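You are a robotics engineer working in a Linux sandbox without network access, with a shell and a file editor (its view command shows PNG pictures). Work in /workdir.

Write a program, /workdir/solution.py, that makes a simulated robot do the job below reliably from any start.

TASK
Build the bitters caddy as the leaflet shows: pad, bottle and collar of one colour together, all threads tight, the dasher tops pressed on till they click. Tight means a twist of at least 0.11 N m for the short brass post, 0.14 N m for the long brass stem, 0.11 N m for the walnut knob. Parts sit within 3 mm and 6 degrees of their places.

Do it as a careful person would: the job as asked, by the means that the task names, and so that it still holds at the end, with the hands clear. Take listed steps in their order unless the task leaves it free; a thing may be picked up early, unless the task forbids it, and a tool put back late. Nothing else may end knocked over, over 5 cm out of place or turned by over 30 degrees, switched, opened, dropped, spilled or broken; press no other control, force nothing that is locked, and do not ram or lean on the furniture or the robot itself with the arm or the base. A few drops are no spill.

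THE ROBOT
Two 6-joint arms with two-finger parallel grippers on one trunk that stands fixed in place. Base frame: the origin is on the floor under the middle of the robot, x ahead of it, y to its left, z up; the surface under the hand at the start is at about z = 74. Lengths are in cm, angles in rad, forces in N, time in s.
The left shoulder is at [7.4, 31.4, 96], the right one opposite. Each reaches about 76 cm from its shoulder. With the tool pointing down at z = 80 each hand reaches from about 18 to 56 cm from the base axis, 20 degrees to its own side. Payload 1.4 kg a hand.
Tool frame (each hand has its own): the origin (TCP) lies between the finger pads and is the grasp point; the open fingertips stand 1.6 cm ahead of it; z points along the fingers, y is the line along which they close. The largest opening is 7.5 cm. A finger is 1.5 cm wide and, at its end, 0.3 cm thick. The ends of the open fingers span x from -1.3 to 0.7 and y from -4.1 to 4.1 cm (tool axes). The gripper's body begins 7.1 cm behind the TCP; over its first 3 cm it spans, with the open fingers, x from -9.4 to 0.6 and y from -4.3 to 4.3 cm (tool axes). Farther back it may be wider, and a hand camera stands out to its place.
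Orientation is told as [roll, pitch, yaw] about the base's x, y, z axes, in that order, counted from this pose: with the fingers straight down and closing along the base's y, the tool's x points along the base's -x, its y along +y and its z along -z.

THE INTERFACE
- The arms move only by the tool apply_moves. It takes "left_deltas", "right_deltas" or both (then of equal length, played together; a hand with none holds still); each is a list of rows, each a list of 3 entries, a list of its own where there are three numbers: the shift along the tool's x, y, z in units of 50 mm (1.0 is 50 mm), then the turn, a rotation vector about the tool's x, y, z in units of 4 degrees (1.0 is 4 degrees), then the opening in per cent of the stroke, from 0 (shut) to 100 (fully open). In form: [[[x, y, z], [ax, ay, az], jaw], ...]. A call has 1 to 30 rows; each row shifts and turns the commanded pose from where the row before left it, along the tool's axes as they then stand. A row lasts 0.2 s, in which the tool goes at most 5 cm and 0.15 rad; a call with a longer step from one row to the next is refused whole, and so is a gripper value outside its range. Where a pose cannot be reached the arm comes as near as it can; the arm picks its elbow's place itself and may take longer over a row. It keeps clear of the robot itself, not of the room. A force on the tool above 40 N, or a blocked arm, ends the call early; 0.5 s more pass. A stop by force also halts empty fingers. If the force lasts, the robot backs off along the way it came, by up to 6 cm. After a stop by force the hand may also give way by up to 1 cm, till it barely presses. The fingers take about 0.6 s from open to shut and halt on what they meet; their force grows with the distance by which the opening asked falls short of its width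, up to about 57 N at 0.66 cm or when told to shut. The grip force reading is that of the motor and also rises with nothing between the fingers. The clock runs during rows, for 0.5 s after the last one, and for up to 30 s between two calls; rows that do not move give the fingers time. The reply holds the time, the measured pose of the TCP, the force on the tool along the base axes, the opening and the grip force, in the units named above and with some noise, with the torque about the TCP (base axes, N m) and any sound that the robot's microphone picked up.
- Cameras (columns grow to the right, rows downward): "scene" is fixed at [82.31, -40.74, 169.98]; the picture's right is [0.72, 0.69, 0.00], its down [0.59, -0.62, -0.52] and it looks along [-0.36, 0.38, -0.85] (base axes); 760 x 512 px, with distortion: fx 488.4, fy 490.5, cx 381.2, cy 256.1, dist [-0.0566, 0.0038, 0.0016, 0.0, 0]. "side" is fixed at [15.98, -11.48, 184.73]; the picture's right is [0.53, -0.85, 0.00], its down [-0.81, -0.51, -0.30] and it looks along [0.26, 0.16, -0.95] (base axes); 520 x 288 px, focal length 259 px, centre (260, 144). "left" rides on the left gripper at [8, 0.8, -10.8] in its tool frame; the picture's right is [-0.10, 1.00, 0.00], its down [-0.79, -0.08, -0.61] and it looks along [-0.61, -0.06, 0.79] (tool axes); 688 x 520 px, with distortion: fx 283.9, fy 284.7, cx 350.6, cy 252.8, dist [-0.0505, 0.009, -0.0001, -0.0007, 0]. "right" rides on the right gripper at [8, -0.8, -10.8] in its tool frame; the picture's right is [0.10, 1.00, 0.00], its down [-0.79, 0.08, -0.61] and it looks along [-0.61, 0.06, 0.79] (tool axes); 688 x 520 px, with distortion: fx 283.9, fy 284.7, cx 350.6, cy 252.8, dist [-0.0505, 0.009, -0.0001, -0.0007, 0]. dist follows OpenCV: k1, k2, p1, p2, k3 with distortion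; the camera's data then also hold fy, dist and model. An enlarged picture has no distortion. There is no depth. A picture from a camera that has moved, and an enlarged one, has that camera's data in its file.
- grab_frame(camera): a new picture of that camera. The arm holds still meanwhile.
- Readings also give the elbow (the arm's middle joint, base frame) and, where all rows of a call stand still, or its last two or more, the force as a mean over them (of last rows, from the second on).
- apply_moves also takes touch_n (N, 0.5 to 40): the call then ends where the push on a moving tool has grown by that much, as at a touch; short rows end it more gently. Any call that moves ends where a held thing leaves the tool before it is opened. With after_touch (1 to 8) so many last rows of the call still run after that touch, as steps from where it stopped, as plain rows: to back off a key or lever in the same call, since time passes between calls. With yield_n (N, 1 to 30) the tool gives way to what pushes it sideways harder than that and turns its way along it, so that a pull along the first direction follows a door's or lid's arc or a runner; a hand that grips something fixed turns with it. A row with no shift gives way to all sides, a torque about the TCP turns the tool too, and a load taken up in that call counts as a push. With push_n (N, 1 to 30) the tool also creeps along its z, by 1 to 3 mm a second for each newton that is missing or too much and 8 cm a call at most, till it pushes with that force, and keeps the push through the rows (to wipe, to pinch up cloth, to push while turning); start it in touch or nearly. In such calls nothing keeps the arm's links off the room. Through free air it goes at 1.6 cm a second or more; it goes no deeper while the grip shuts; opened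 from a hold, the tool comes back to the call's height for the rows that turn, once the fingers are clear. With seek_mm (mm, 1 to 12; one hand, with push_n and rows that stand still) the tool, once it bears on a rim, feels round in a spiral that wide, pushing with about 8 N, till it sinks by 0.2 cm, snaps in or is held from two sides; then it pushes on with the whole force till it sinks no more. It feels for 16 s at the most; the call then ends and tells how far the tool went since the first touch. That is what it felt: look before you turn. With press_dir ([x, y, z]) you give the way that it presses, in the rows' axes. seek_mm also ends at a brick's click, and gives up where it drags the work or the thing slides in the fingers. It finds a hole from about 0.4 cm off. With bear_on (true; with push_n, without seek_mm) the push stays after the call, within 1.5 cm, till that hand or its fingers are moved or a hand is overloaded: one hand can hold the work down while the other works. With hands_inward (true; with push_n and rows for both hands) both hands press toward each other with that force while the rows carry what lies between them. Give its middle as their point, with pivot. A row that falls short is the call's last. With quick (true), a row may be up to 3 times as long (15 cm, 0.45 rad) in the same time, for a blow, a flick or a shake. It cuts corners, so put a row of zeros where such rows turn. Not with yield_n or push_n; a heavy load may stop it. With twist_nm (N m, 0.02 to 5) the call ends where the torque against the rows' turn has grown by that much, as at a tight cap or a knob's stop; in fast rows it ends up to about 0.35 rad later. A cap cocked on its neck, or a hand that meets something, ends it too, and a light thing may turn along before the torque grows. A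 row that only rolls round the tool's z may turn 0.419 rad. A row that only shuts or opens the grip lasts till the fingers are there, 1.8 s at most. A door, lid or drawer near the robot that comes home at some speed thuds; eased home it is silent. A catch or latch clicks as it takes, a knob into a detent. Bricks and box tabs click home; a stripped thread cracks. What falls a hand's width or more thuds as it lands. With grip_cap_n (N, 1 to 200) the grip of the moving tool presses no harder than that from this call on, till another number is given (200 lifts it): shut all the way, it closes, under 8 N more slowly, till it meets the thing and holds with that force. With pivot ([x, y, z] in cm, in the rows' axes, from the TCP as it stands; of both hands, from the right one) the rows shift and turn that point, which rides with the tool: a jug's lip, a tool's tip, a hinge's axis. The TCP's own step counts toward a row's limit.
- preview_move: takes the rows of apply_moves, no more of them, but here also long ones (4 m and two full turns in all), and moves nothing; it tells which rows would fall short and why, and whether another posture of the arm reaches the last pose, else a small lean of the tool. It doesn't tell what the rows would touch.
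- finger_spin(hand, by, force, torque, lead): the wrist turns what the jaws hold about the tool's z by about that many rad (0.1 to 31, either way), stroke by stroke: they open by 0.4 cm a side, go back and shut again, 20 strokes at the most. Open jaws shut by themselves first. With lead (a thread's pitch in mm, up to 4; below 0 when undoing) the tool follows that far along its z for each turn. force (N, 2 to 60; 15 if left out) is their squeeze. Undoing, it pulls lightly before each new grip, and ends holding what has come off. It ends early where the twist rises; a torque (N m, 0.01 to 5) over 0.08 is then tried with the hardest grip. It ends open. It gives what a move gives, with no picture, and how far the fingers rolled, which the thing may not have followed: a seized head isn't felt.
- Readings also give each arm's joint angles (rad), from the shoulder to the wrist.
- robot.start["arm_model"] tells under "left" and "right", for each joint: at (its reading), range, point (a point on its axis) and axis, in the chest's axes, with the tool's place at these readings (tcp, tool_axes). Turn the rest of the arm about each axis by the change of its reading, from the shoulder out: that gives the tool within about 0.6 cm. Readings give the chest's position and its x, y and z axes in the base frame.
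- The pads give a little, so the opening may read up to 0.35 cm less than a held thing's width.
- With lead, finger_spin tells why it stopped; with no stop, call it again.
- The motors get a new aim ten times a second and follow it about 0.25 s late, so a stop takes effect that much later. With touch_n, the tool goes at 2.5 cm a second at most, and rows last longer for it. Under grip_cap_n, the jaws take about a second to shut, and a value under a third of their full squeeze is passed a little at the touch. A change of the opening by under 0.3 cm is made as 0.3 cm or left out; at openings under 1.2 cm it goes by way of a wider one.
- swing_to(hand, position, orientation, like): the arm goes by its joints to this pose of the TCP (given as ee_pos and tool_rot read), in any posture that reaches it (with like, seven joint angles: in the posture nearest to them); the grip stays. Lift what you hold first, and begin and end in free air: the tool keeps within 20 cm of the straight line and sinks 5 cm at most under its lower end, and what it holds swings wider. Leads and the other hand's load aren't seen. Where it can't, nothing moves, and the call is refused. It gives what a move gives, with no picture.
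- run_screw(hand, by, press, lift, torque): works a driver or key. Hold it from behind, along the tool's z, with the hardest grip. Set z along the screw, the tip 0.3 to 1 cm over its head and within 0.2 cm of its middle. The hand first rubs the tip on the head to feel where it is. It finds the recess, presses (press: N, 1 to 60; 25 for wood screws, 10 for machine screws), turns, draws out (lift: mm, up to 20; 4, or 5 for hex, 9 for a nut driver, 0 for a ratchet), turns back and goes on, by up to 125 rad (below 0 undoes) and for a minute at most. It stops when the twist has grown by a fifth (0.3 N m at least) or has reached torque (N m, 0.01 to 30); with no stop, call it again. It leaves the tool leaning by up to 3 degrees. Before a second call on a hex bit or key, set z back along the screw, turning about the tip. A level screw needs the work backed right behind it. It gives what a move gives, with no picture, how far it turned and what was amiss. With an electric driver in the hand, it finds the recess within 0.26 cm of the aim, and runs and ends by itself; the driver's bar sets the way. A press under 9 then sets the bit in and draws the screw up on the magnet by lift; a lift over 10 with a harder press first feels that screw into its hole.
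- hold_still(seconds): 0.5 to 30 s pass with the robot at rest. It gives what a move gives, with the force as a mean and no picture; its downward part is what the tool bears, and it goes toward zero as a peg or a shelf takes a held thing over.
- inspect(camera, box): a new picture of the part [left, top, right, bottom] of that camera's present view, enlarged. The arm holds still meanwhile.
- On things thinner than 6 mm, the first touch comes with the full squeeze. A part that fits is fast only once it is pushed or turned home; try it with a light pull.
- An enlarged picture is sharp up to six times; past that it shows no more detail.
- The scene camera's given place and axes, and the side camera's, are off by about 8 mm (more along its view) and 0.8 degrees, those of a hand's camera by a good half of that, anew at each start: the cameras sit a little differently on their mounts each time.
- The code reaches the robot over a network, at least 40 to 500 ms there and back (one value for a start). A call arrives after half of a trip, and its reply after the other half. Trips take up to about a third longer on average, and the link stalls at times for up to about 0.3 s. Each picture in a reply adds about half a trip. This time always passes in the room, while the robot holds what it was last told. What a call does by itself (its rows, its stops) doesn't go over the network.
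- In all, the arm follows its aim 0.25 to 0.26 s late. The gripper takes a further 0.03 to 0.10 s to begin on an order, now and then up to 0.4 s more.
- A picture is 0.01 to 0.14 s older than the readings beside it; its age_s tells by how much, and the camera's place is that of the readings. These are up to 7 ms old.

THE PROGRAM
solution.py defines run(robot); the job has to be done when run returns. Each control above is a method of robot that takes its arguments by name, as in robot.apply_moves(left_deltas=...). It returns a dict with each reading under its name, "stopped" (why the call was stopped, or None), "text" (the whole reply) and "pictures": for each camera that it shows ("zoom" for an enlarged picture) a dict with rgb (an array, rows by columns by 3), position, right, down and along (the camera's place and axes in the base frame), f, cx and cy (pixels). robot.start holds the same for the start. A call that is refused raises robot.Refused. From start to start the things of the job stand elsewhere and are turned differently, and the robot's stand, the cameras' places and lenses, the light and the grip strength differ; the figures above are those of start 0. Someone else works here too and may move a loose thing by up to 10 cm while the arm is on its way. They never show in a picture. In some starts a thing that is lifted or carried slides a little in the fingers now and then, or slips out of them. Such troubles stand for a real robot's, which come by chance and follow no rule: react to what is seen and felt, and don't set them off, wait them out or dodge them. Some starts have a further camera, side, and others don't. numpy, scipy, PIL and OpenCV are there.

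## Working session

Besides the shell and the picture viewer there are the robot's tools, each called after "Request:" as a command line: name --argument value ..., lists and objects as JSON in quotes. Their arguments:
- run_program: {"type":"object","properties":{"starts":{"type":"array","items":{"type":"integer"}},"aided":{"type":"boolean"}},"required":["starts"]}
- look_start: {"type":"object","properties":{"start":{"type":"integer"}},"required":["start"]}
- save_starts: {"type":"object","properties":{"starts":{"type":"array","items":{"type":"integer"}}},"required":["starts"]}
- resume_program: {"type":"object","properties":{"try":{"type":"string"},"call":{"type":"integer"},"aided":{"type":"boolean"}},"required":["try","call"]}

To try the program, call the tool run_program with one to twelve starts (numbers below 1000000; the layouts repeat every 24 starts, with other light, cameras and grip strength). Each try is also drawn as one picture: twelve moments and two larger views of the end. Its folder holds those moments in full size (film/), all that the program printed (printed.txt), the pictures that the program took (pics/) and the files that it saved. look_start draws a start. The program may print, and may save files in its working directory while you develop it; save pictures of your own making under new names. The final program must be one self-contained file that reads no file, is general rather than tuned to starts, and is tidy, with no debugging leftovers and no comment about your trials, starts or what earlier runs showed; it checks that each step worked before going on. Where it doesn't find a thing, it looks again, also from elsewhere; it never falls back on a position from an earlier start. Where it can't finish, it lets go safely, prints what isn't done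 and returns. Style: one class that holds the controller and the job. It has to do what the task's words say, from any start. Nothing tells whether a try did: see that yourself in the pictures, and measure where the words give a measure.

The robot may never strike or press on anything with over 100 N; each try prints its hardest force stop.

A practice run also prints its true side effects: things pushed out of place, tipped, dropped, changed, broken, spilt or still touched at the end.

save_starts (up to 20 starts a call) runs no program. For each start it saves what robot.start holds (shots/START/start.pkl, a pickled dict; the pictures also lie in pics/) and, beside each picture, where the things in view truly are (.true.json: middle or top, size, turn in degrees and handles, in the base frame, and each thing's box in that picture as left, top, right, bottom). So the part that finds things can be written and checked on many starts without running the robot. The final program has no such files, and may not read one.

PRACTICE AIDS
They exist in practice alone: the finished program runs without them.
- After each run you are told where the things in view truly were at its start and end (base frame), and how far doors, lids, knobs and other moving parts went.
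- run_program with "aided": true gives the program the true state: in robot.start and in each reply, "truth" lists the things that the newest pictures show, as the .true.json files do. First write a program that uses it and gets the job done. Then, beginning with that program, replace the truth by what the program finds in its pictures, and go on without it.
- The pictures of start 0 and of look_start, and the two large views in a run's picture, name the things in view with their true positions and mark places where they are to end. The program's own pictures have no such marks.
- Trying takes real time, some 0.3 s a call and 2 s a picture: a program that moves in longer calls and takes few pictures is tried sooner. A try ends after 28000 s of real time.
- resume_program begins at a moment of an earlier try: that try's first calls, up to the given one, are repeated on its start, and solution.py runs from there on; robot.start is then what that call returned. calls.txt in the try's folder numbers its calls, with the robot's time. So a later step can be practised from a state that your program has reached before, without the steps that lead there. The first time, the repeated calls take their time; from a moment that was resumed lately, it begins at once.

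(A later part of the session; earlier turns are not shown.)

```bash
cd /workdir; cat src/40_sight.py src/50_setup.py
```

```text
    # ---- Sight ----

    @staticmethod
    def camera_pose(picture):
        axes = np.column_stack([picture["right"], picture["down"], picture["along"]])
        return pose(picture["position"], Rotation.from_matrix(axes).as_rotvec())

    def look(self, arm, points, margin):
        """An enlarged picture of these points, with a margin in cm, from the hand's camera."""
        lens = Record(pose=self.tool(arm) @ arm.mount, focus=arm.lens["f"], centre=[arm.lens["cx"], arm.lens["cy"]])
        pixels = project(lens, points)
        border = margin * lens.focus / norm(points.mean(0) - lens.pose[:3, 3])
        half = np.array(arm.size) * np.clip(((np.ptp(pixels, axis=0) / 2 + border) / arm.size).max(), 1 / 12, 0.5)
        middle = np.clip((pixels.min(0) + pixels.max(0)) / 2, half, arm.size - half)
        box = np.r_[middle - half, middle + half].round().astype(int).tolist()
        picture = self.robot.inspect(camera=arm.name, box=box)["pictures"]["zoom"]
        arm.joints = joints_for(arm.read, self.camera_pose(picture) @ inv(arm.read_mount), arm.joints)[0]
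        return Record(pose=self.tool(arm) @ arm.mount, focus=picture["f"], rgb=picture["rgb"], arm=arm,
                      centre=np.array([picture["cx"], picture["cy"]]) - 0.5, fields={},
                      image=cv2.GaussianBlur(picture["rgb"].astype(np.float32), (0, 0), 0.8),
                      hand=Record(shape=hand_shape(round(arm.width, 1)).without_camera, pose=self.tool(arm)))

    @staticmethod
    def tinted(shot, colour, richness=1.0):
        """One where the picture has this colour (or everywhere, for no colour), and zero elsewhere."""
        if colour is None:
            return np.ones(shot.image.shape[:2], np.float32)
        hue, spread, saturation = HUES[colour]
        hsv = cv2.cvtColor(shot.image / 255, cv2.COLOR_RGB2HSV)
        return np.float32((abs((hsv[..., 0] - hue + 180) % 360 - 180) < spread)
                          & (hsv[..., 1] > richness * saturation) & (hsv[..., 2] > 0.1))

    def outline(self, shot, shape, frame, count, covers=()):
        """Points on the edges of a shape, or a group, that the picture should show, their pixels and normals."""
        if hasattr(shape, "members"):
            group = [Record(shape=part.shape, pose=frame @ part.place) for part in shape.members]
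            return [np.vstack(column) for column in zip(*(
                self.outline(shot, one.shape, one.pose, int(count * min(one.shape.radius / 8, 1)),
                             [other for other in [*covers, *group] if other is not one]) for one in group))]
        eye = moved(inv(frame), [shot.pose[:3, 3]])[0]
        starts, ends, one, other = shape.edges.transpose(1, 0, 2)
        facing = ((eye - starts) * one).sum(1) > 0, ((eye - starts) * other).sum(1) > 0
        shown = (facing[0] != facing[1]) | ((one * other).sum(1) < 0.93) & (facing[0] | (len(shape.holes) > 0))
        points, ways = along_edges(starts[shown], ends[shown], count)
        seen = ~hidden(shape, points, eye)
        points, ways = moved(frame, points[seen]), ways[seen] @ frame[:3, :3].T
        pixels, seen = project(shot, points), in_view(shot, points, covers)
        normals = (project(shot, points + 0.01 * ways) - pixels)[:, ::-1] * [1, -1]
        return points[seen], pixels[seen], normals[seen] / norm(normals[seen], axis=1, keepdims=True)

    def scan(self, shot, shape, frame, shifts, step, covers=()):
        """How well the shape's outline matches the picture's edges at each of these shifts."""
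        points, _, normals = self.outline(shot, shape, frame, 200, covers)
        if len(points) < 20:
            return np.zeros(len(shifts))
        blur = max(1, round(0.6 * step * shot.focus / norm(frame[:3, 3] - shot.pose[:3, 3])))
        if blur not in shot.fields:
            smooth = cv2.GaussianBlur(shot.image, (0, 0), blur)
            slopes = (cv2.Scharr(smooth, -1, 1, 0) + 1j * cv2.Scharr(smooth, -1, 0, 1)) * blur / 32
            field = (slopes ** 2).sum(2) / ((abs(slopes) ** 2).sum(2) + 30)
            shot.fields[blur] = np.dstack([field.real, field.imag]).astype(np.float32)
        doubled = (normals @ [1, 1j]) ** 2
        found = sample(shot.fields[blur], project(shot, points + shifts[:, None]))
        return (found[..., 0] @ doubled.real + found[..., 1] @ doubled.imag) / len(points)

    @staticmethod
    def edge_offsets(shot, pixels, normals, reach):
        """How far along each normal the likeliest edge lies, and how clear it is."""
        steps = np.arange(-reach - 1, reach + 1.01, 0.5)
        lines, sideways = pixels[:, None] + steps[:, None] * normals[:, None], (normals[:, ::-1] * [1, -1])[:, None]
        levels = np.mean([sample(shot.image, lines + side * sideways) for side in (-3, -1.5, 0, 1.5, 3)], 0)
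        slopes = norm(levels[:, 2:] - levels[:, :-2], axis=2)
        before, here, after, steps = slopes[:, :-2], slopes[:, 1:-1], slopes[:, 2:], steps[2:-2]
        clear = here ** 2 / (here ** 2 + 25) * (here >= before) * (here >= after)
        best = np.arange(len(pixels)), (clear * here ** 0.3 * np.exp(-0.8 * (steps / reach) ** 2)).argmax(1)
        fine = 0.25 * (before - after)[best] / np.minimum((before - 2 * here + after)[best], -1e-6)
        return steps[best[1]] + fine.clip(-0.25, 0.25), clear[best]

    def fit(self, shot, shape, frame, doubt, covers=(), about=None, start=None, reaches=(6, 4, 2.5, 1.5)):
        """The pose at which the shape's edges lie on the picture's, and the share of them that do.

        The frame is the pose expected, and doubt its six spreads, along the axes of the frame "about".
        """
        about = pose(frame[:3, 3]) if about is None else about
        change = np.zeros(6) if start is None else difference(np.eye(4), inv(about) @ start @ inv(frame) @ about)
        firmness = np.diag(np.array(doubt, float) ** -2)
        for reach in reaches:
            now = about @ pose(change[:3], change[3:]) @ inv(about) @ frame
            points, pixels, normals = self.outline(shot, shape, now, 500, covers)
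            if len(points) < 25:
                return frame, 0
            offsets, clear = self.edge_offsets(shot, pixels, normals, reach)
            nudged = change + 1e-4 * np.eye(6)
            nudged = moved(about @ pose(nudged[:, :3], nudged[:, 3:]) @ inv(about) @ frame @ inv(now), points)
            slopes = ((project(shot, nudged) - pixels) * normals).sum(2) / 1e-4
            step = np.zeros(6)
            for softness in np.geomspace(reach, max(0.4, reach / 5), 6):
                weighted = slopes * 0.5 * clear / (1 + ((offsets - step @ slopes) / softness) ** 2)
                step = np.linalg.solve(weighted @ slopes.T + firmness, weighted @ offsets - firmness @ change)
            change += step
        share = np.mean((abs(offsets - step @ slopes) < 0.9) * clear)
        return about @ pose(change[:3], change[3:]) @ inv(about) @ frame, share

    def locate(self, shot, shape, frame, span, doubt, covers=(), about=None, plane=None):
        """Fits from the three likeliest places up to span away: across the view, or along the axes of a plane."""
        step = max(span / 25, 2.5 * norm(frame[:3, 3] - shot.pose[:3, 3]) / shot.focus)
        plane = shot.pose[:3, :2].T if plane is None else plane
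        shifts = grid(*[np.arange(-span, span + step / 2, step)] * 2) @ plane
        scores = self.scan(shot, shape, frame, shifts, step, covers) * (1 - 0.1 * (norm(shifts, axis=1) / span) ** 2)
        return [self.fit(shot, shape, frame, doubt, covers, about, pose(shifts[best]) @ frame)
                for best in itertools.islice(peaks(scores, shifts, 2.5 * step), 3)]

    def known(self, *ignored):
        return [part for part in self.parts if part.pose is not None and all(part is not one for one in ignored)]

    def compare(self, shot, part, frame, span, doubt, turns=NUDGES):
        """The pose near this one at which the picture shows the part, and how surely (about 1 if plainly)."""
        def filled(seen, points, unseen=0):
            points = moved(seen, points)
            points = points[in_view(shot, points, covers)]
            return sample(tinted, project(shot, points)).mean() + 0.01 if len(points) else unseen

        def coloured(seen):
            core = filled(seen, part.shape.cloud * [0.8, 0.8, 1])
            if part.kind == "bottle" and lies(seen):  # its neck tells which way round it lies
                neck, beside = grid([0], [-0.5, 0, 0.5], [9, 9.7, 10.4]), grid([0], [-1.6, 1.6], [9.4, 10, 10.6])
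                return min(0.9, core / 0.7, 2 * filled(seen, neck, 1), 2 - 2 * filled(seen, beside))
            if lies(seen):
                return min(1, core / 0.9) if part.colour else 0.85
            return min(1, core / (0.3 if part.colour != "brass" else 0.01 if part.on else 0.5))

        tinted = cv2.dilate(self.tinted(shot, part.colour), np.ones((7, 7)))
        covers, middle = [shot.hand, *self.known(part)], pose(moved(frame, [part.shape.middle])[0])
        starts = middle @ spin(Z, turns if lies(frame) else [0]) @ inv(middle) @ frame
        return surest((seen, share * coloured(seen) / KINDS[part.kind].clear) for start in starts
                      for seen, share in self.locate(shot, part.shape, start, span, doubt, covers, middle, LEVEL))

    def sight_caddy(self, shot, span=0.7, turns=(0,)):
        """Corrects the pose of all that is built so far, as one thing, and tells whether the picture shows it."""
        caddy = Record(members=[part for part in self.parts if part.done])
        covers = [shot.hand, *self.known(*caddy.members)]
        doubt, about = [span, span, 0.25, 0.01, 0.01, 0.05], pose(self.base.pose[:3, 3] + 5 * Z)
        seen, share = self.fit(shot, caddy, self.base.pose, doubt, covers, about, reaches=(9, 6, 4, 2.5, 1.5))
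        for turn in turns:
            if share < 0.55:
                found = self.locate(shot, caddy, self.base.pose @ spin(Z, turn), span, doubt, covers, about, LEVEL)
                seen, share = surest([(seen, share), *found])
        self._sure = share
        if share > 0.3:
            shift = seen @ inv(self.base.pose)
            for part in self.known():
                part.pose = seen @ part.place if part.done else shift @ part.pose if part.on else part.pose
        return share > 0.3

    def view(self, arm, point, distance, turn=0.0, lean=0.0, lowest=TRAY + 4):
        """Takes the camera to see a point clear of the fingers, as near to this turn and lean as can be."""
        extras = grid(np.arange(8) * 0.12, [0, 0.3, 0.6], [0, 0.12, 0.24])
        spots = arm.mount[:3, 3] + np.outer(distance * (1 - extras[:, 2]), [-0.27, 0, 0.963])
        tools = aimed(point, self.bearing(arm, point) + turn * (1 - extras[:, 1]), lean + extras[:, 0], spots)
        joints, costs = self.rate(arm, tools, STROKE, self.obstacles(arm), lowest)
        costs += extras @ [3, 3, 6]
        if np.isfinite(costs.min()):
            self.travel(arm, joints[costs.argmin()])
        return np.isfinite(costs.min())

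    @staticmethod
    def bearing(arm, point):
        return np.arctan2(point[1] - arm.shoulder[1], point[0] - arm.shoulder[0])

    # ---- Calibration ----

    def sight_fingers(self, arm):
        """Finds where the camera sits on the hand from the fingertips in its picture."""
        tips = hand_shape(round(arm.width, 2), True)
        shot = self.look(arm, moved(self.tool(arm), tips.cloud), 1.3)
        starts = pose(np.outer(np.arange(-1, 1.1, 0.4), shot.pose[:3, 2])) @ shot.hand.pose
        seen, share = surest(surest(self.locate(shot, tips, start, 1.3, [0.5] * 3 + [0.004] * 3)) for start in starts)
        if share > 0.3:
            arm.mount = arm.finger_mount = inv(seen) @ shot.pose
        return share > 0.3

    def pads_in(self, shot):
        """The base's rough pose from its blue, green and red pads, or None."""
        colours = list(POCKETS)[:3]
        pads = np.array([(*POCKETS[colour], 1.4) for colour in colours])
        corners = (pads - pads.mean(0)) @ [1, 1j, 0]
        spots = {colour: [] for colour in colours}
        for colour, richness in itertools.product(colours, (1, 0.6)):
            mask = self.tinted(shot, colour, richness).astype(np.uint8)
            _, _, stats, middles = cv2.connectedComponentsWithStats(mask)
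            spots[colour] += [middles[n] for n in np.argsort(-stats[:, 4])[:7] if n and stats[n, 4] > 60]
        least, rough, chosen = 1, None, None
        for pixels in itertools.product(*spots.values()):
            rays = np.c_[(pixels - shot.centre) / shot.focus, np.ones(3)] @ shot.pose[:3, :3].T
            flat = (shot.pose[:3, 3] + rays * (TABLE + 1.4 - shot.pose[2, 3]) / rays[:, 2:]) @ [1, 1j, 0]
            ratios = (flat - flat.mean()) / corners
            misfit = ratios.std() / 0.25 + abs(abs(ratios.mean()) - 1) / 0.6
            if misfit < least:
                middle = flat.mean() - ratios.mean() * (pads.mean(0) @ [1, 1j, 0])
                least, chosen = misfit, pixels
                rough = pose([middle.real, middle.imag, TABLE], Z * np.angle(ratios.mean()))
        if rough is None:
            return None
        change = least_squares(lambda x: np.append(project(shot, moved(rough @ pose(x[:3], x[3:]), pads)) - chosen,
                                                   x[3:5] * 40), np.zeros(6)).x
        return rough @ pose(change[:3], change[3:])

    def sight_base(self, arm, point, distance, turn, lean, margin, lowest=TRAY + 6):
        """Looks for the empty base near a point, and keeps the view for the calibration."""
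        if not self.view(arm, point, distance, turn, lean, lowest):
            return False
        shot = self.look(arm, point + grid([-7, 7], [-7, 7], [0]), margin)
        rough = self.pads_in(shot)
        if rough is None:
            return False
        seen, share = self.fit(shot, SHAPES["base"], rough, [2] * 3 + [0.1] * 3, [shot.hand],
                               reaches=(14, 9, 6, 4, 2.5, 1.5))
        if share < 0.5:
            return False
        if self.base.pose is None:
            self.base.pose = seen
        elif len(arm.views) > 2 and arm.views[-1][2] == self.stands:
            self.stands += int(norm(difference(seen, self.base.pose) * [1, 1, 0, 0, 0, 15]) > 2)
        arm.views.append((arm.joints, inv(shot.pose) @ seen, self.stands))
        self.calibrate()
        return True

    def calibrate(self):
        """Fits joint offsets, foot and camera of both arms, and the base's stands, to all views of the base."""
        spreads = np.r_[0.02, 0.02, 0.02, 0.06, 0.06, 0.06, 1, 1, 1, 0.008, 0.008, 0.008, 0.06, 0.06, 0.06]

        def model(arm, x):
            chain = Record(**vars(arm.read))
            chain.rest, chain.foot = chain.rest - x[:6], pose(x[6:9]) @ chain.foot
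            return chain, pose(x[12:], x[9:12]) @ arm.finger_mount

        def stand(x):
            flat = x[30:].reshape(-1, 3)
            return pose(flat * [1, 1, 0] + TABLE * Z, flat * Z)

        def misfits(x):
            rows = [x[:30] / np.tile(spreads, 2)]
            for arm, own in zip(self.arms, (x[:15], x[15:30])):
                chain, mount = model(arm, own)
                if arm.views:
                    joints, seen, stands = map(np.array, zip(*arm.views))
                    rows.append(difference(stand(x)[stands], kinematics(chain, joints)[0] @ mount @ seen)
                                / ([0.04] * 3 + [0.003] * 3))
            return np.concatenate(rows, axis=None)

        guess = np.zeros(33 + 3 * self.stands)
        for arm in self.arms:
            for joints, seen, number in arm.views:
                seen = kinematics(arm.true, joints)[0] @ arm.mount @ seen
                guess[30 + 3 * number:33 + 3 * number] = *seen[:2, 3], np.arctan2(seen[1, 0], seen[0, 0])
        for loss, scale in (("linear", 1), ("soft_l1", 2), ("cauchy", 5)):
            guess = least_squares(misfits, guess, loss=loss, f_scale=scale, x_scale="jac", max_nfev=25).x
        for arm, own in zip(self.arms, (guess[:15], guess[15:30])):
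            arm.true, arm.mount = model(arm, own)
        self.base.pose = stand(guess)[-1]
        self._cal = Record(x=guess, fun=misfits(guess))

    # ---- Getting ready ----

    def find_base(self, arm):
        self.park(self.other(arm))
        if not arm.views:
            for at, opening in (((30, 17), 4), ((30, 17), 6), ((24, 25), 3), ((35, 8), 5)):
                self.go(arm, aimed([at[0], at[1] * arm.side, 93], -0.5 * arm.side, 0, Z))
                self.grip(arm, opening)
                if self.sight_fingers(arm):
                    break
        self.grip(arm, STROKE)
        near = [] if self.base.pose is None else [self.base.pose[:2, 3]]
        for at in [*near, (47, 6), (36, 0), (52, 18), (52, -8), (38, 15), (38, -15), (60, 5)]:
            if any(self.sight_base(arm, np.r_[at, TABLE + 2], 36, turn, 0.15, 20, TABLE + 14) for turn in (0, 0.5)):
                return
        raise RuntimeError("the base isn't to be found")

    def study_base(self, arm, views):
        """Calibrates an arm on the base from these (distance, turn, lean) views."""
        self.park(self.other(arm))
        if not arm.views or arm.views[-1][2] < self.stands:
            self.find_base(arm)
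        for distance, turn, lean in views:
            self.sight_base(arm, self.base.pose[:3, 3] + 2 * Z, distance, turn, lean, 3 if len(arm.views) > 1 else 6)

    def slide_base(self, arm):
        """Pinches the wall between two pockets and slides the base to where both hands can work upright."""
        yaw = np.arctan2(self.base.pose[1, 0], self.base.pose[0, 0])
        target = pose([*WORK, TABLE], Z * (yaw - yaw % (np.pi / 2) + np.pi / 4))
        walls, headings, leans = grid(QUARTERS, [0, np.pi], np.arange(8) * 0.1).T
        holds = spin(Z, walls) @ aimed([-4.1, 0, 1.3], headings, leans, [0.35, 0, 1.6])
        things = self.obstacles(arm, self.base)
        joints, costs = self.rate(arm, pose(3 * Z) @ self.base.pose @ holds, STROKE, things)
        costs += self.rate(arm, target @ holds, STROKE, things)[1] + 1.5 * leans
        best = self.cheapest(costs, "the hand can't get at the base")
        self.travel(arm, joints[best])
        self.settle(arm)
        if not self.sight_caddy(self.look(arm, moved(self.base.pose, self.base.shape.cloud), 1), 1.5):
            return
        self.line(arm, self.base.pose @ holds[best])
        self.grip(arm, 0)
        end = target @ holds[best]
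        for _ in range(3):
            way = difference(self.tool(arm), end)[:3]
            if not 3.5 < arm.width < 4.8 or norm(way) < 1:
                break
            self.line(arm, end, 0.2, force=8 * way / norm(way))
            arm.goal = arm.joints
        self.follow(arm, [arm.goal] * 3)
        if arm.width > 3.5:
            self.base.pose = self.tool(arm) @ inv(holds[best])
        self.stands += 1
        self.grip(arm, STROKE)
        self.line(arm, pose(3 * Z) @ self.tool(arm))

    def prepare(self):
        """Finds the base, brings it near, and calibrates both arms on it."""
        self.find_base(self.left)
        for _ in range(4):
            if norm(self.base.pose[:2, 3] - WORK) < 2.5:
                break
            arm = self.left if self.base.pose[1, 3] > 0 else self.right
            self.study_base(arm, [(28, 0.6, 0.3), (28, -0.6, 0.5)] if len(arm.views) < 3 else [])
            self.slide_base(arm)
            self.find_base(arm)
        views = [(25, 0, 0), (27, 1.3, 0), (27, -1.3, 0), (24, 0, 0.65), (24, 0.7, 0.35), (24, -0.7, 0.35)]
        for arm in self.arms:
            self.study_base(arm, views)
```

```bash
cd /workdir; cat src/60_handling.py
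```

```text
    # ---- Handling ----

    def sight(self, shot, part, span, doubt, least):
        """Corrects the pose of a part that isn't held, and tells whether the picture shows it."""
        seen, sure = self.compare(shot, part, part.pose, span, doubt)
        if sure > least:
            part.pose = seen
        return sure > least

    def sight_loose(self, shot, part, span):
        if not self.sight(shot, part, span, [1, 1, 0.3, 0.01, 0.01, 0.1], 0.45 if part.colour in POCKETS else 0.6):
            self.lose(part)
            raise RuntimeError(f"the {part.name} isn't where it was")

    def sight_held(self, shot):
        """Corrects how the part sits in the fingers, in which it may have slid or swung."""
        def area(frame):  # a pose that is seen end on has few edges to speak against it, and counts for less
            return np.sqrt(np.linalg.det(np.cov(project(shot, moved(frame, part.shape.cloud)).T)))

        arm, part, tool = shot.arm, shot.arm.held, shot.hand.pose
        doubt = [0.3, 0.04, 0.2, 0.006, 0.06, 0.06 if part.kind == "plate" else 0.006]
        best, expected, covers = 0.37, tool @ arm.grasp, [shot.hand, *self.known(part)]
        for swing, span in [(0, 0.6)] + [(swing, 1.5) for swing in (0, 0.15, -0.15, 0.3, -0.3, 0.5, -0.5)]:
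            if best < 0.85:
                start = tool @ pose(PAD, swing * Y) @ inv(tool @ pose(PAD)) @ expected
                seen, share = surest(self.locate(shot, part.shape, start, span, doubt, covers, tool @ pose(PAD),
                                                 tool[:3, [0, 2]].T))
                sure = share / KINDS[part.kind].clear * min(1, area(seen) / area(expected) + 0.05) ** 2
                if sure > best + 0.03:
                    best, arm.grasp = sure, inv(tool) @ seen
        self._s = best

    def best_hold(self, arm, part, opening, leans):
        """The hand's best pose in the part's frame, with one of these leans against the part's axis."""
        headings = QUARTERS if part.kind == "plate" else HEADINGS
        offsets = [0, -0.8, -1.6] if lies(part.pose) and part.colour == "brass" else [0]
        headings, leans, offsets = grid(headings, leans, offsets).T
        points = np.outer(KINDS[part.kind].hold + offsets, Z) + 0.15 * part.pose[2, :3] * lies(part.pose)
        tools = part.pose @ aimed(points, headings, leans, PAD)
        kept = tools[:, 2, 2] < -0.55
        tools, things = tools[kept], self.obstacles(arm, part)
        floor = moved(part.pose, part.shape.cloud)[:, 2].min() - 0.35
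        costs = sum(self.rate(arm, pose(rise * Z) @ tools, opening, things, floor)[1] for rise in (0, 4))
        costs += (2 * np.arccos(-tools[:, 2, 2].clip(-1)) + 2 * abs(tools[:, 2, 1]) - 0.5 * offsets[kept]
                  + 0.2 * norm(difference(self.tool(arm), tools)[:, 3:], axis=1))
        costs += 2 * sum((tools[:, :3, 1] @ closing) ** 8 for closing in part.missed)
        part.hemmed = not np.isfinite(costs).any()
        return inv(part.pose) @ tools[self.cheapest(costs, f"the hand can't get at the {part.name}")]

    def take_hold(self, arm, part, leans):
        """Closes the fingers on a part, after a look at it and its neighbours from just above."""
        kind = KINDS[part.kind]
        low = lies(part.pose) or kind.hold < 1.2  # wider fingers could straddle a tray's rim there
        opening = round(kind.width + (1 if low else 1.6), 1)
        self.grip(arm, opening)
        for attempt in range(5):
            hold = self.best_hold(arm, part, opening, leans)
            cloud = moved(part.pose, part.shape.cloud)
            rise = max(4, cloud[:, 2].max() + 2.5 - moved(part.pose @ hold, [PAD])[0, 2])
            hover = pose(rise * Z) @ part.pose @ hold
            way = difference(self.tool(arm), hover)
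            if attempt and norm(way[:3]) < 1.5 and norm(way[3:]) < 0.2:
                break
            self.go(arm, hover)
            self.settle(arm, 0.4)
            shot = self.look(arm, cloud, 4)
            self.sight_loose(shot, part, 3)
            for other in self.known(part):
                shown = in_view(shot, moved(other.pose, other.shape.cloud), [shot.hand, part]).mean()
                if shown > 0.5 and not other.on and norm(other.pose[:3, 3] - cloud.mean(0)) < 18:
                    self.sight(shot, other, 2.5, [1, 1, 0.3, 0.01, 0.01, 0.05], 0.75)
        self.line(arm, hover)
        self.settle(arm, 0.15)
        self.sight_loose(self.look(arm, moved(part.pose, part.shape.cloud), 2.2), part, 0.7)
        self.line(arm, pose((rise - 1.5) * Z) @ part.pose @ hold)
        self.line(arm, part.pose @ hold, 0.2)
        self.settle(arm, 0.15)
        propped = difference(part.pose @ hold, self.tool(arm))[2] > 0.35 and len(part.missed) < 3
        if not propped:
            self.grip(arm, 0, kind.squeeze)
        if propped or abs(arm.width - kind.width + 0.1) > 0.3:
            part.missed.append(self.tool(arm)[:3, 1])
            raise RuntimeError(f"the fingers {'rest on something beside' if propped else 'missed'} the {part.name}")
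        arm.held, arm.grasp = part, inv(self.tool(arm)) @ part.pose
        arm.grasp = pose(-Y * moved(arm.grasp, [moved(hold, [PAD])[0] * Z])[0, 1]) @ arm.grasp

    def pick(self, arm, part, leans):
        self.take_hold(arm, part, leans)
        part.on, part.missed = False, []
        self.line(arm, pose(4.5 * Z) @ kinematics(arm.true, arm.goal)[0], 0.2)

    def let_go(self, arm):
        part = arm.held
        arm.goal = arm.joints
        self.follow(arm, [arm.goal] * 8, -Z, shake=(2, 0))
        part.pose = self.tool(arm) @ arm.grasp
        self.grip(arm, arm.width + 1.2)
        arm.held = None
        below = [one for one in self.known() if one.on] if part.on else [part]
        top = max(moved(one.pose, one.shape.cloud)[:, 2].max() for one in below)
        self.line(arm, pose(np.clip(top + 1.5 - self.tool(arm)[2, 3], 4, 8) * Z) @ self.tool(arm), 0.25)

    def free_place(self, arm, on_side):
        """A pose for the held part on the arm's side of the table's front, and the tool's pose to put it there."""
        part = arm.held
        closing, ahead = arm.grasp[1:3, :3]
        roll = np.arctan2(-closing[0], closing[1])
        arm.grasp = arm.grasp @ spin(Z, roll + np.pi * (ahead[:2] @ [np.cos(roll), np.sin(roll)] < 0))
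        rest = resting(part.shape, SIDEWAYS * on_side)
        # A hand that would lean too far leaves the part slightly tipped, and it rocks upright.
        tipped = rest if on_side else resting(part.shape, np.clip(np.arccos(-ahead[2]) - STEEPEST, 0, 0.15))
        places = grid([25, 28, 31], np.multiply(arm.side, [15, 19, 24, 29, 34]), [TABLE], HEADINGS)
        places = pose(places[:, :3], np.outer(places[:, 3], Z))
        things, opening = [RIMS, *self.obstacles(arm)], round(arm.width + 1.2, 1)
        holds = [tipped @ inv(arm.grasp)] + [rest @ aimed(KINDS[part.kind].hold * Z, np.pi, ASKEW, PAD)] * on_side
        costs = sum(self.rate(arm, pose(rise * Z) @ places @ hold, opening, things, TABLE - 0.5)[1]
                    for rise in (0, 4) for hold in holds)
        costs += (3 - self.clearance(part.shape, places @ rest, things, 0)) ** 2
        place = places[self.cheapest(costs, f"there is no room to put the {part.name} down")]
        return place @ rest, place @ holds[0]

    def set_down(self, arm, on_side):
        """Puts the held part down upright, or lying handy to be stood up. It may swing in the fingers on the way."""
        part = arm.held
        for attempt in range(4):
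            planned = arm.grasp
            self.sight_held(self.look(arm, moved(self.tool(arm) @ arm.grasp, part.shape.cloud), 1))
            if attempt and norm(difference(planned, arm.grasp)[3:]) < 0.04:
                break
            rest, tool = self.free_place(arm, on_side)
            self.go(arm, pose(3 * Z) @ tool)
            self.settle(arm)
        self.line(arm, tool, 0.15)
        self.follow(arm, [arm.goal] * 12, -3 * Z, shake=(2, 1))
        self.tell("  set down", inv(rest) @ self.tool(arm) @ arm.grasp, self.reply[arm.name + "_moment"])
        self.let_go(arm)
        part.pose = rest

    def make_room(self, part):
        """Sets aside the loose part nearest to one that the hand can't get at."""
        part.hemmed = False
        others = [other for other in self.known(part) if not other.on and other.kind != "plate"]
        gaps = [self.clearance(part.shape, part.pose[None], [other], 0)[0] for other in others]
        if min(gaps, default=3) < 3:
            self.set_down(self.fetch(others[np.argmin(gaps)]), False)

    def fetch(self, part):
        """Lifts a part, standing it up first if it lies, and tells which hand has it."""
        if part.hemmed:
            self.make_room(part)
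        self.find(part)
        arm = self.left if part.pose[1, 3] > WORK[1] else self.right
        self.park(self.other(arm))
        if lies(part.pose):
            self.pick(arm, part, np.outer([1, -1], np.arange(4, 9) * np.pi / 12).ravel())
            self.set_down(arm, True)
            self.pick(arm, part, [ASKEW])
            self.set_down(arm, False)
        # Only at about this lean do the fingers pass between the bottles with the plate.
        self.pick(arm, part, [0.33, 0.39] if part.kind == "plate" else np.arange(10) * 0.09)
        return arm

    # ---- Fitting ----

    def easiest_turn(self, arm, target):
        """The turn about the target's axis at which the hand best brings its part there."""
        part = arm.held
        turns = spin(Z, QUARTERS if part.kind == "plate" else HEADINGS)
        things, opening = self.obstacles(arm), round(arm.width + 1.2, 1)
        stages = [np.eye(4), pose((KINDS[part.kind].hovers + 1.5) * Z)] + [spin(Z, -0.9)] * (part.kind in THREADS)
        costs = sum(self.rate(arm, target @ stage @ turns @ inv(arm.grasp), opening, things, TABLE)[1]
                    for stage in stages)
        return turns[self.cheapest(costs, f"there is no room to fit the {part.name}")]

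    def sight_seat(self, arm, seat, grasp_too):
        """Corrects the pose of the held part's host, and maybe the grasp, and tells whether the host is in sight."""
        part, host = arm.held, arm.held.host
        shown = np.vstack([moved(self.tool(arm) @ arm.grasp, part.shape.cloud), moved(host.pose @ seat, [-2 * Z])])
        shot = self.look(arm, shown, 3)
        if grasp_too:
            self.sight_held(shot)
        part.pose = shot.hand.pose @ arm.grasp
        if not self.sight_caddy(shot):
            return False
        play = {"bottle": [0.08, 0.08, 0.01, 0.003, 0.003, 0.001], "plate": [0.05, 0.05, 0.03, 0.002, 0.002, 0.04]}
        if host.kind in play and self.sight(shot, host, 0.2, play[host.kind], 0.6):
            host.place = inv(self.base.pose) @ host.pose
        return True

    def line_up(self, arm):
        """Holds the part above its seat, by pictures of both. Gives the seat, turned as suits the hand."""
        part, kind, planned = arm.held, KINDS[arm.held.kind], None
        for attempt in range(5):
            if planned is None or norm(difference(planned, arm.grasp)[3:]) > 0.1:
                seat, planned = part.seat @ self.easiest_turn(arm, part.host.pose @ part.seat), arm.grasp
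            hover = part.host.pose @ seat @ pose(kind.hovers * Z) @ inv(arm.grasp)
            way = difference(self.tool(arm), hover)
            if attempt and norm(way[:3]) < 0.8 and norm(way[3:]) < 0.06:
                return seat
            self.go(arm, pose(1.5 * Z) @ hover)
            self.line(arm, hover, 0.2)
            self.settle(arm)
            if not self.sight_seat(arm, seat, True):
                self.find_caddy(arm)
        raise RuntimeError(f"the {part.name} doesn't come to rest over its seat")

    def mate(self, arm):
        """Slips the held part onto its host, wiggling it where it bears on a rim."""
        part, kind = arm.held, KINDS[arm.held.kind]
        seat = self.line_up(arm)
        # The hand creeps outward as it presses, so it aims a hair short, and by another amount after a setback.
        short = 0.07 * ((part.kind not in THREADS) + (0, 1, -1)[self.setbacks % 3])
        aside = pose(-short * spin(Z, self.bearing(arm, part.host.pose[:3, 3]))[:3, 0])

        def above(height):
            return aside @ part.host.pose @ seat @ pose(height * Z) @ inv(arm.grasp)

        def height():
            return (inv(part.host.pose @ seat) @ self.tool(arm) @ arm.grasp)[2, 3]

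        if part.kind == "plate":
            self.line(arm, above(6.5), 0.1)
            self.settle(arm, 0.1)
        self.line(arm, above(kind.meets + 0.45), 0.1)
        self.settle(arm)
        self.sight_seat(arm, seat, False)
        self.line(arm, above(kind.meets + 0.35), 0.1)
        self.settle(arm, 0.07)
        self.probe(arm, seat, "near")
        self.line(arm, above(kind.meets - 0.3), 0.05)
        angles, sinks = np.arange(14) * np.pi / 6, kind.meets - kind.rests > 0.3
        for sideways in (0, 0.8, 1.6, 2.4, 3.2) if sinks else (1.2, 0):
            pushes = np.c_[sideways * np.cos(angles), sideways * np.sin(angles), [-2.5] * 14]
            self.follow(arm, [arm.goal] * 14, pushes, shake=(2, 1.5))
            self.probe(arm, seat, f"wiggle{sideways}")
            if sinks and height() < kind.meets - 0.25:
                self.line(arm, above(kind.rests), 0.1, force=-1.5 * Z, shake=(1.5, 1.5))
                self.follow(arm, [arm.goal] * 10, -3 * Z, shake=(2, 0.5))
                break
        self.probe(arm, seat, "down")
        if height() > kind.rests + 0.25:
            raise RuntimeError(f"the {part.name} doesn't go on")
        if part.kind in THREADS:
            self.twist(arm, (self.tool(arm) @ arm.grasp)[:3, 3], 0.9)
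            self.probe(arm, seat, "turned")
            arm.goal, before = arm.joints, height()
            self.follow(arm, [arm.goal] * 12, 4 * Z, shake=(2.5, 1))
            self.probe(arm, seat, "pulled")
            if height() > before + 0.45:
                raise RuntimeError(f"the {part.name} hasn't caught its thread")

    def twist(self, arm, axis, angle):
        """Turns the tool clockwise about an upright axis, along the thread, and tells the torque at the end."""
        start = kinematics(arm.true, arm.goal)[0]
        angles = np.linspace(0, -angle, 13)
        tools = pose(axis + np.outer(angles, Z) * PITCH / (2 * np.pi)) @ spin(Z, angles) @ pose(-axis) @ start
        self.follow(arm, self.eased(arm, self.reach(arm, tools)[0], 1), -1.5 * Z * (angle > 0))
        return self.reply[arm.name + "_moment"][2]

    def tighten(self, arm, part):
        """Turns a part home with an upright hand, stroke by stroke, till it resists with more than the twist asked."""
        kind, (tight, squeeze) = KINDS[part.kind], THREADS[part.kind]

        def start(rise):
            point = moved(self.base.pose @ part.place, [(kind.hold + rise) * Z])[0]
            return point, aimed(point, self.bearing(arm, point) + 1.7, 0, PAD)

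        self.grip(arm, kind.width + 1.2)
        self.go(arm, start(5)[1])
        self.settle(arm)
        if not self.sight_caddy(self.look(arm, moved(part.pose, part.shape.cloud), 5)):
            self.find_caddy(arm)
            raise RuntimeError("the caddy has moved")
        free = []
        for stroke in range(int(kind.rests / 0.06) + 7):
            point, tool = start(max(0, kind.rests - 0.06 * stroke))
            self.line(arm, tool, 0.3)
            self.settle(arm)
            if stroke:  # the first stroke, with open fingers, tells the wrist's own friction
                self.grip(arm, 0, squeeze)
                if abs(arm.width - kind.width + 0.1) > 0.3:
                    self.lose(part)
                    raise RuntimeError(f"the {part.name} isn't on its thread")
            turned = hard = 0  # one plainly hard reading will do, or two that are hard enough
            while hard < 2 and (hard or turned < 3):
                step = 0.2 if hard else min(0.525, 3.15 - turned)
                twist, turned = self.twist(arm, point, step), turned + step
                self.tell("  stroke", stroke, turned, twist)
                excess = twist - np.median(free) - tight if stroke else 0
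                hard = hard + 1 + (excess > 0.15) if excess > 0.04 else 0
                free += [] if hard else [twist]
            self.follow(arm, [arm.goal] * 2)
            self.grip(arm, kind.width + 1.2)
            if hard:
                part.pose = self.base.pose @ part.place
                self.line(arm, pose(5 * Z) @ self.tool(arm), 0.3)
                return
            self.twist(arm, point, -turned)
        raise RuntimeError(f"the {part.name} doesn't get tight")

    def press(self, arm):
        """Presses the held dasher top down, ever harder, till it clicks."""
        force = 3
        while not arm.held.on and force < 36:
            self.follow(arm, [arm.goal] * 8, np.outer(np.linspace(force, force + 8, 6)[[0, 1, 2, 3, 4, 5, 5, 5]], -Z))
            force += 8
        self.tell("  press", force, arm.held.on, self.reply[arm.name + "_contact_force"])
        self.follow(arm, [arm.goal] * 6, np.outer(np.linspace(force, 0, 6), -Z))
        if not arm.held.on:
            raise RuntimeError("the dasher top doesn't click")
```

```bash
cd /workdir; cat src/70_job.py; cat dev/ed.py; cat tmp/driver.py; cat tmp/t2.py; cat tmp/t14.py; cat dev/final.py
```

```text
    # ---- The job ----

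    def confirm(self, arm, part):
        """Checks in a picture that a part sits in its place, looking from other sides if it doesn't seem so."""
        seen = False
        for turn in (None, 0, 0.9, -0.9):
            cloud = moved(self.base.pose @ part.place, part.shape.cloud)
            if turn is None or self.view(arm, cloud.mean(0), 28, turn, 0.3, TABLE + 15):
                shot = self.look(arm, cloud, 4.5)
                if self.sight_caddy(shot) and self.sight(shot, part, 0.8, [0.3, 0.3, 0.15, 0.03, 0.03, 0.03], 0.45):
                    seen, offset = True, inv(self.base.pose @ part.place) @ part.pose
                    self.tell("  confirm", offset)
                    shift = moved(offset, [part.shape.middle])[0] - part.shape.middle
                    if norm(shift[:2]) < 0.3 and shift[2] < 0.3 and offset[2, 2] > np.cos(0.09):
                        part.place = part.place @ spin(Z, np.arctan2(offset[1, 0], offset[0, 0]))
                        return
        if part.kind not in THREADS:
            part.on = False
            if not seen:
                self.lose(part)
        raise RuntimeError(f"the {part.name} isn't in its place")

    def install(self, part):
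        """Takes one part through its step of the leaflet, from whatever state it is in."""
        self.unload(part)
        arm = next((arm for arm in self.arms if arm.held), None)
        if not part.on:
            arm = arm or self.fetch(part)
            self.mate(arm)
            if part.kind == "dasher":
                self.press(arm)
            part.on = True
        arm = arm or min(self.arms, key=lambda arm: norm(self.tool(arm)[:2, 3] - WORK))
        if arm.held:
            self.let_go(arm)
        if part.kind in THREADS:
            self.tighten(arm, part)
        if part.kind != "dasher":  # its click has told that it is home
            self.confirm(arm, part)
        part.pose, part.done = self.base.pose @ part.place, True

    def regain(self):
        """After a setback: sees what the hands still hold, and takes them clear."""
        for arm in self.arms:
            part = arm.held
            if part and arm.width < KINDS[part.kind].width - 0.6:
                part.pose, arm.held = self.tool(arm) @ arm.grasp, None
                self.lose(part)
            elif part and part.on:
                self.let_go(arm)
                continue
            if not arm.held and arm.opening == 0:
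                self.grip(arm, arm.width + 1.2)
            if self.tool(arm)[2, 3] < TABLE + 21:
                arm.goal = arm.joints
                self.line(arm, pose(5 * Z) @ self.tool(arm), 0.2)

    def persist(self, action, *arguments):
        """Tries an action over and over, now and then from scratch, with empty hands."""
        for attempt in range(10):
            self.setbacks = attempt
            try:
                if attempt:
                    self.regain()
                if attempt in (4, 7):
                    self.stand_back()
                return action(*arguments)
            except (RuntimeError, ValueError, cv2.error, self.robot.Refused) as setback:
                print("Setback:", setback)
                self.tell("SETBACK", str(setback))
        raise RuntimeError("too many setbacks")

    def unload(self, kept=None):
        """Puts down whatever a hand holds, but for one part."""
        for arm in self.arms:
            if arm.held and arm.held is not kept:
                self.set_down(arm, bool(arm.grasp[2, 2] > -0.5))

    def stand_back(self):
        self.unload()
        for arm in self.arms:
            self.park(arm)

    def build(self):
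        try:
            self.persist(self.prepare)
            self.persist(self.survey)
            for part in self.parts[1:]:
                self.persist(self.install, part)
        except RuntimeError as trouble:
            print("Giving up:", trouble)
        try:
            self.persist(self.regain)
            self.persist(self.stand_back)
        except RuntimeError as trouble:
            print("The hands aren't clear:", trouble)
        missing = [part.name for part in self.parts if not part.done]
        print("Not done: " + ", ".join(missing) if missing else "The caddy is built.")


def run(robot):
    CaddyBuilder(robot).build()
import os
def P(f): return f if f.startswith('/') else '/workdir/src/'+f
def sub(f,a,b):
    f=P(f); s=open(f).read(); assert s.count(a)>=1,(f,a); open(f,'w').write(s.replace(a,b,1))
def between(f,a,b,new):
    f=P(f); s=open(f).read(); i=s.index(a); j=s.index(b,i+1) if b else len(s); open(f,'w').write(s[:i]+new+s[j:])
def build(): os.system('python3 /workdir/dev/build.py')
import sys; sys.path.insert(0,'/workdir/dev')
from harness import *
def run(robot):
    d=Dev(robot)
    try: d.build()
    except Exception: d.say(traceback.format_exc()); print(traceback.format_exc()[-300:])
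import sys; sys.path.insert(0,'/workdir/dev')
from harness import *
def state(run,start,call):
    d=CaddyBuilder.__new__(CaddyBuilder); d.__dict__.update(pickle.load(open(f'/workdir/runs/{run:03d}_start{start}/state_{call}.pkl','rb')))
    for p in d.parts: p.shape=SHAPES[p.kind]
    return d
if __name__=='__main__':
  mode=sys.argv[1]
  for st,call in ((100,496),(123,414),(131,407),(140,432)):
    d=state(37,st,call); part=[p for p in d.parts if p.name=='red bottle'][0]; part.pose=None
    for a in d.arms: a.held=None
    if mode=='free': d.room_for=lambda part,frame:True
    run=f'/workdir/runs/037_start{st}'
    have=sorted(n for n in (int(f.split('_')[-1][:-4]) for f in glob.glob(run+'/shot_*.pkl')) if n>call)[:5]
    for n in have:
        shot=load_shot(run,n); t=time.time()
        r=sorted(d.sightings(shot,part,True),key=lambda f:-f[1])[:3]
        print(st,n,[(round(float(s),2),moved(T,[part.shape.middle])[0].round(1).tolist(),round(np.degrees(np.arctan2(T[1,2],T[0,2])))) for T,s in r],round(time.time()-t,1))
import sys,re; sys.path.insert(0,'/workdir/tmp')
from t2 import *
R='/workdir/runs/045_start180'; d=state(45,180,415); part=[p for p in d.parts if p.kind=='plate'][0]; part.pose=None
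tiles=[]
for n in (420,422,424,426,428,430,432):
    shot=load_shot(R,n); t=time.time()
    r=list(d.sightings(shot,part,0)); print(n,[(round(float(s),2),T[:3,3].round(1).tolist()) for T,s in r],round(time.time()-t,1))
    T,s=surest(r); t=time.time()
    res=[d.compare(shot,part,T@pose(turn=[a,b,0]),1.3,[1,1,.6,.08,.08,.1]) for a,b in [(0,0),(.12,0),(-.12,0),(0,.12),(0,-.12)]]
    T,s=surest(res); print('   loose',np.round([x[1] for x in res],2),vec(T).round(1),round(time.time()-t,1))
    im=shot.rgb.copy(); P,uv,_=d.outline(shot,part.shape,T,300)
    for u in uv: cv2.circle(im,tuple(u.astype(int).tolist()),1,(255,0,255),-1)
    tiles.append(cv2.resize(im,(620,468)))
cv2.imwrite('/workdir/tmp/a.png',np.vstack([np.hstack(tiles[:3]),np.hstack(tiles[3:6])])[...,::-1])
import re,ast,sys,builtins
sys.path.insert(0,'/workdir/dev')
from build import build
lines=[l for l in build().split('\n') if not re.search(r'self\.tell\(|self\.probe\(|self\._sure|self\._s |self\.misses|self\._cal',l)]
s='\n'.join(lines).rstrip('\n')+'\n'
out=sys.argv[1] if len(sys.argv)>1 else '/workdir/solution.py'
open(out,'w').write(s)
t=ast.parse(s)
for i,l in enumerate(s.split('\n'),1):
    if len(l)>120: print('long',i,len(l),l.strip()[:70])
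    if l!=l.rstrip(): print('space',i)
loads={n.id for n in ast.walk(t) if isinstance(n,ast.Name) and isinstance(n.ctx,ast.Load)}|{n.attr for n in ast.walk(t) if isinstance(n,ast.Attribute) and isinstance(n.ctx,ast.Load)}
for n in ast.walk(t):
    if isinstance(n,ast.FunctionDef):
        if n.name not in loads and n.name not in('run','__init__'): print('unused def',n.name)
        own={m.id for m in ast.walk(n) if isinstance(m,ast.Name) and isinstance(m.ctx,ast.Load)}
        for m in ast.walk(n):
            if isinstance(m,ast.Name) and isinstance(m.ctx,ast.Store) and m.id not in own and m.id!='_': print('unused local',n.name,m.id)
        for a in n.args.args:
            if a.arg not in own and a.arg!='self': print('unused arg',n.name,a.arg)
    if isinstance(n,ast.Name) and isinstance(n.ctx,ast.Store) and n.id not in loads and n.id!='_': print('unused',n.id)
    if isinstance(n,ast.keyword) and n.arg and n.arg not in loads: print('kw never read',n.arg,end='; ')
print(len(lines),'lines')
```

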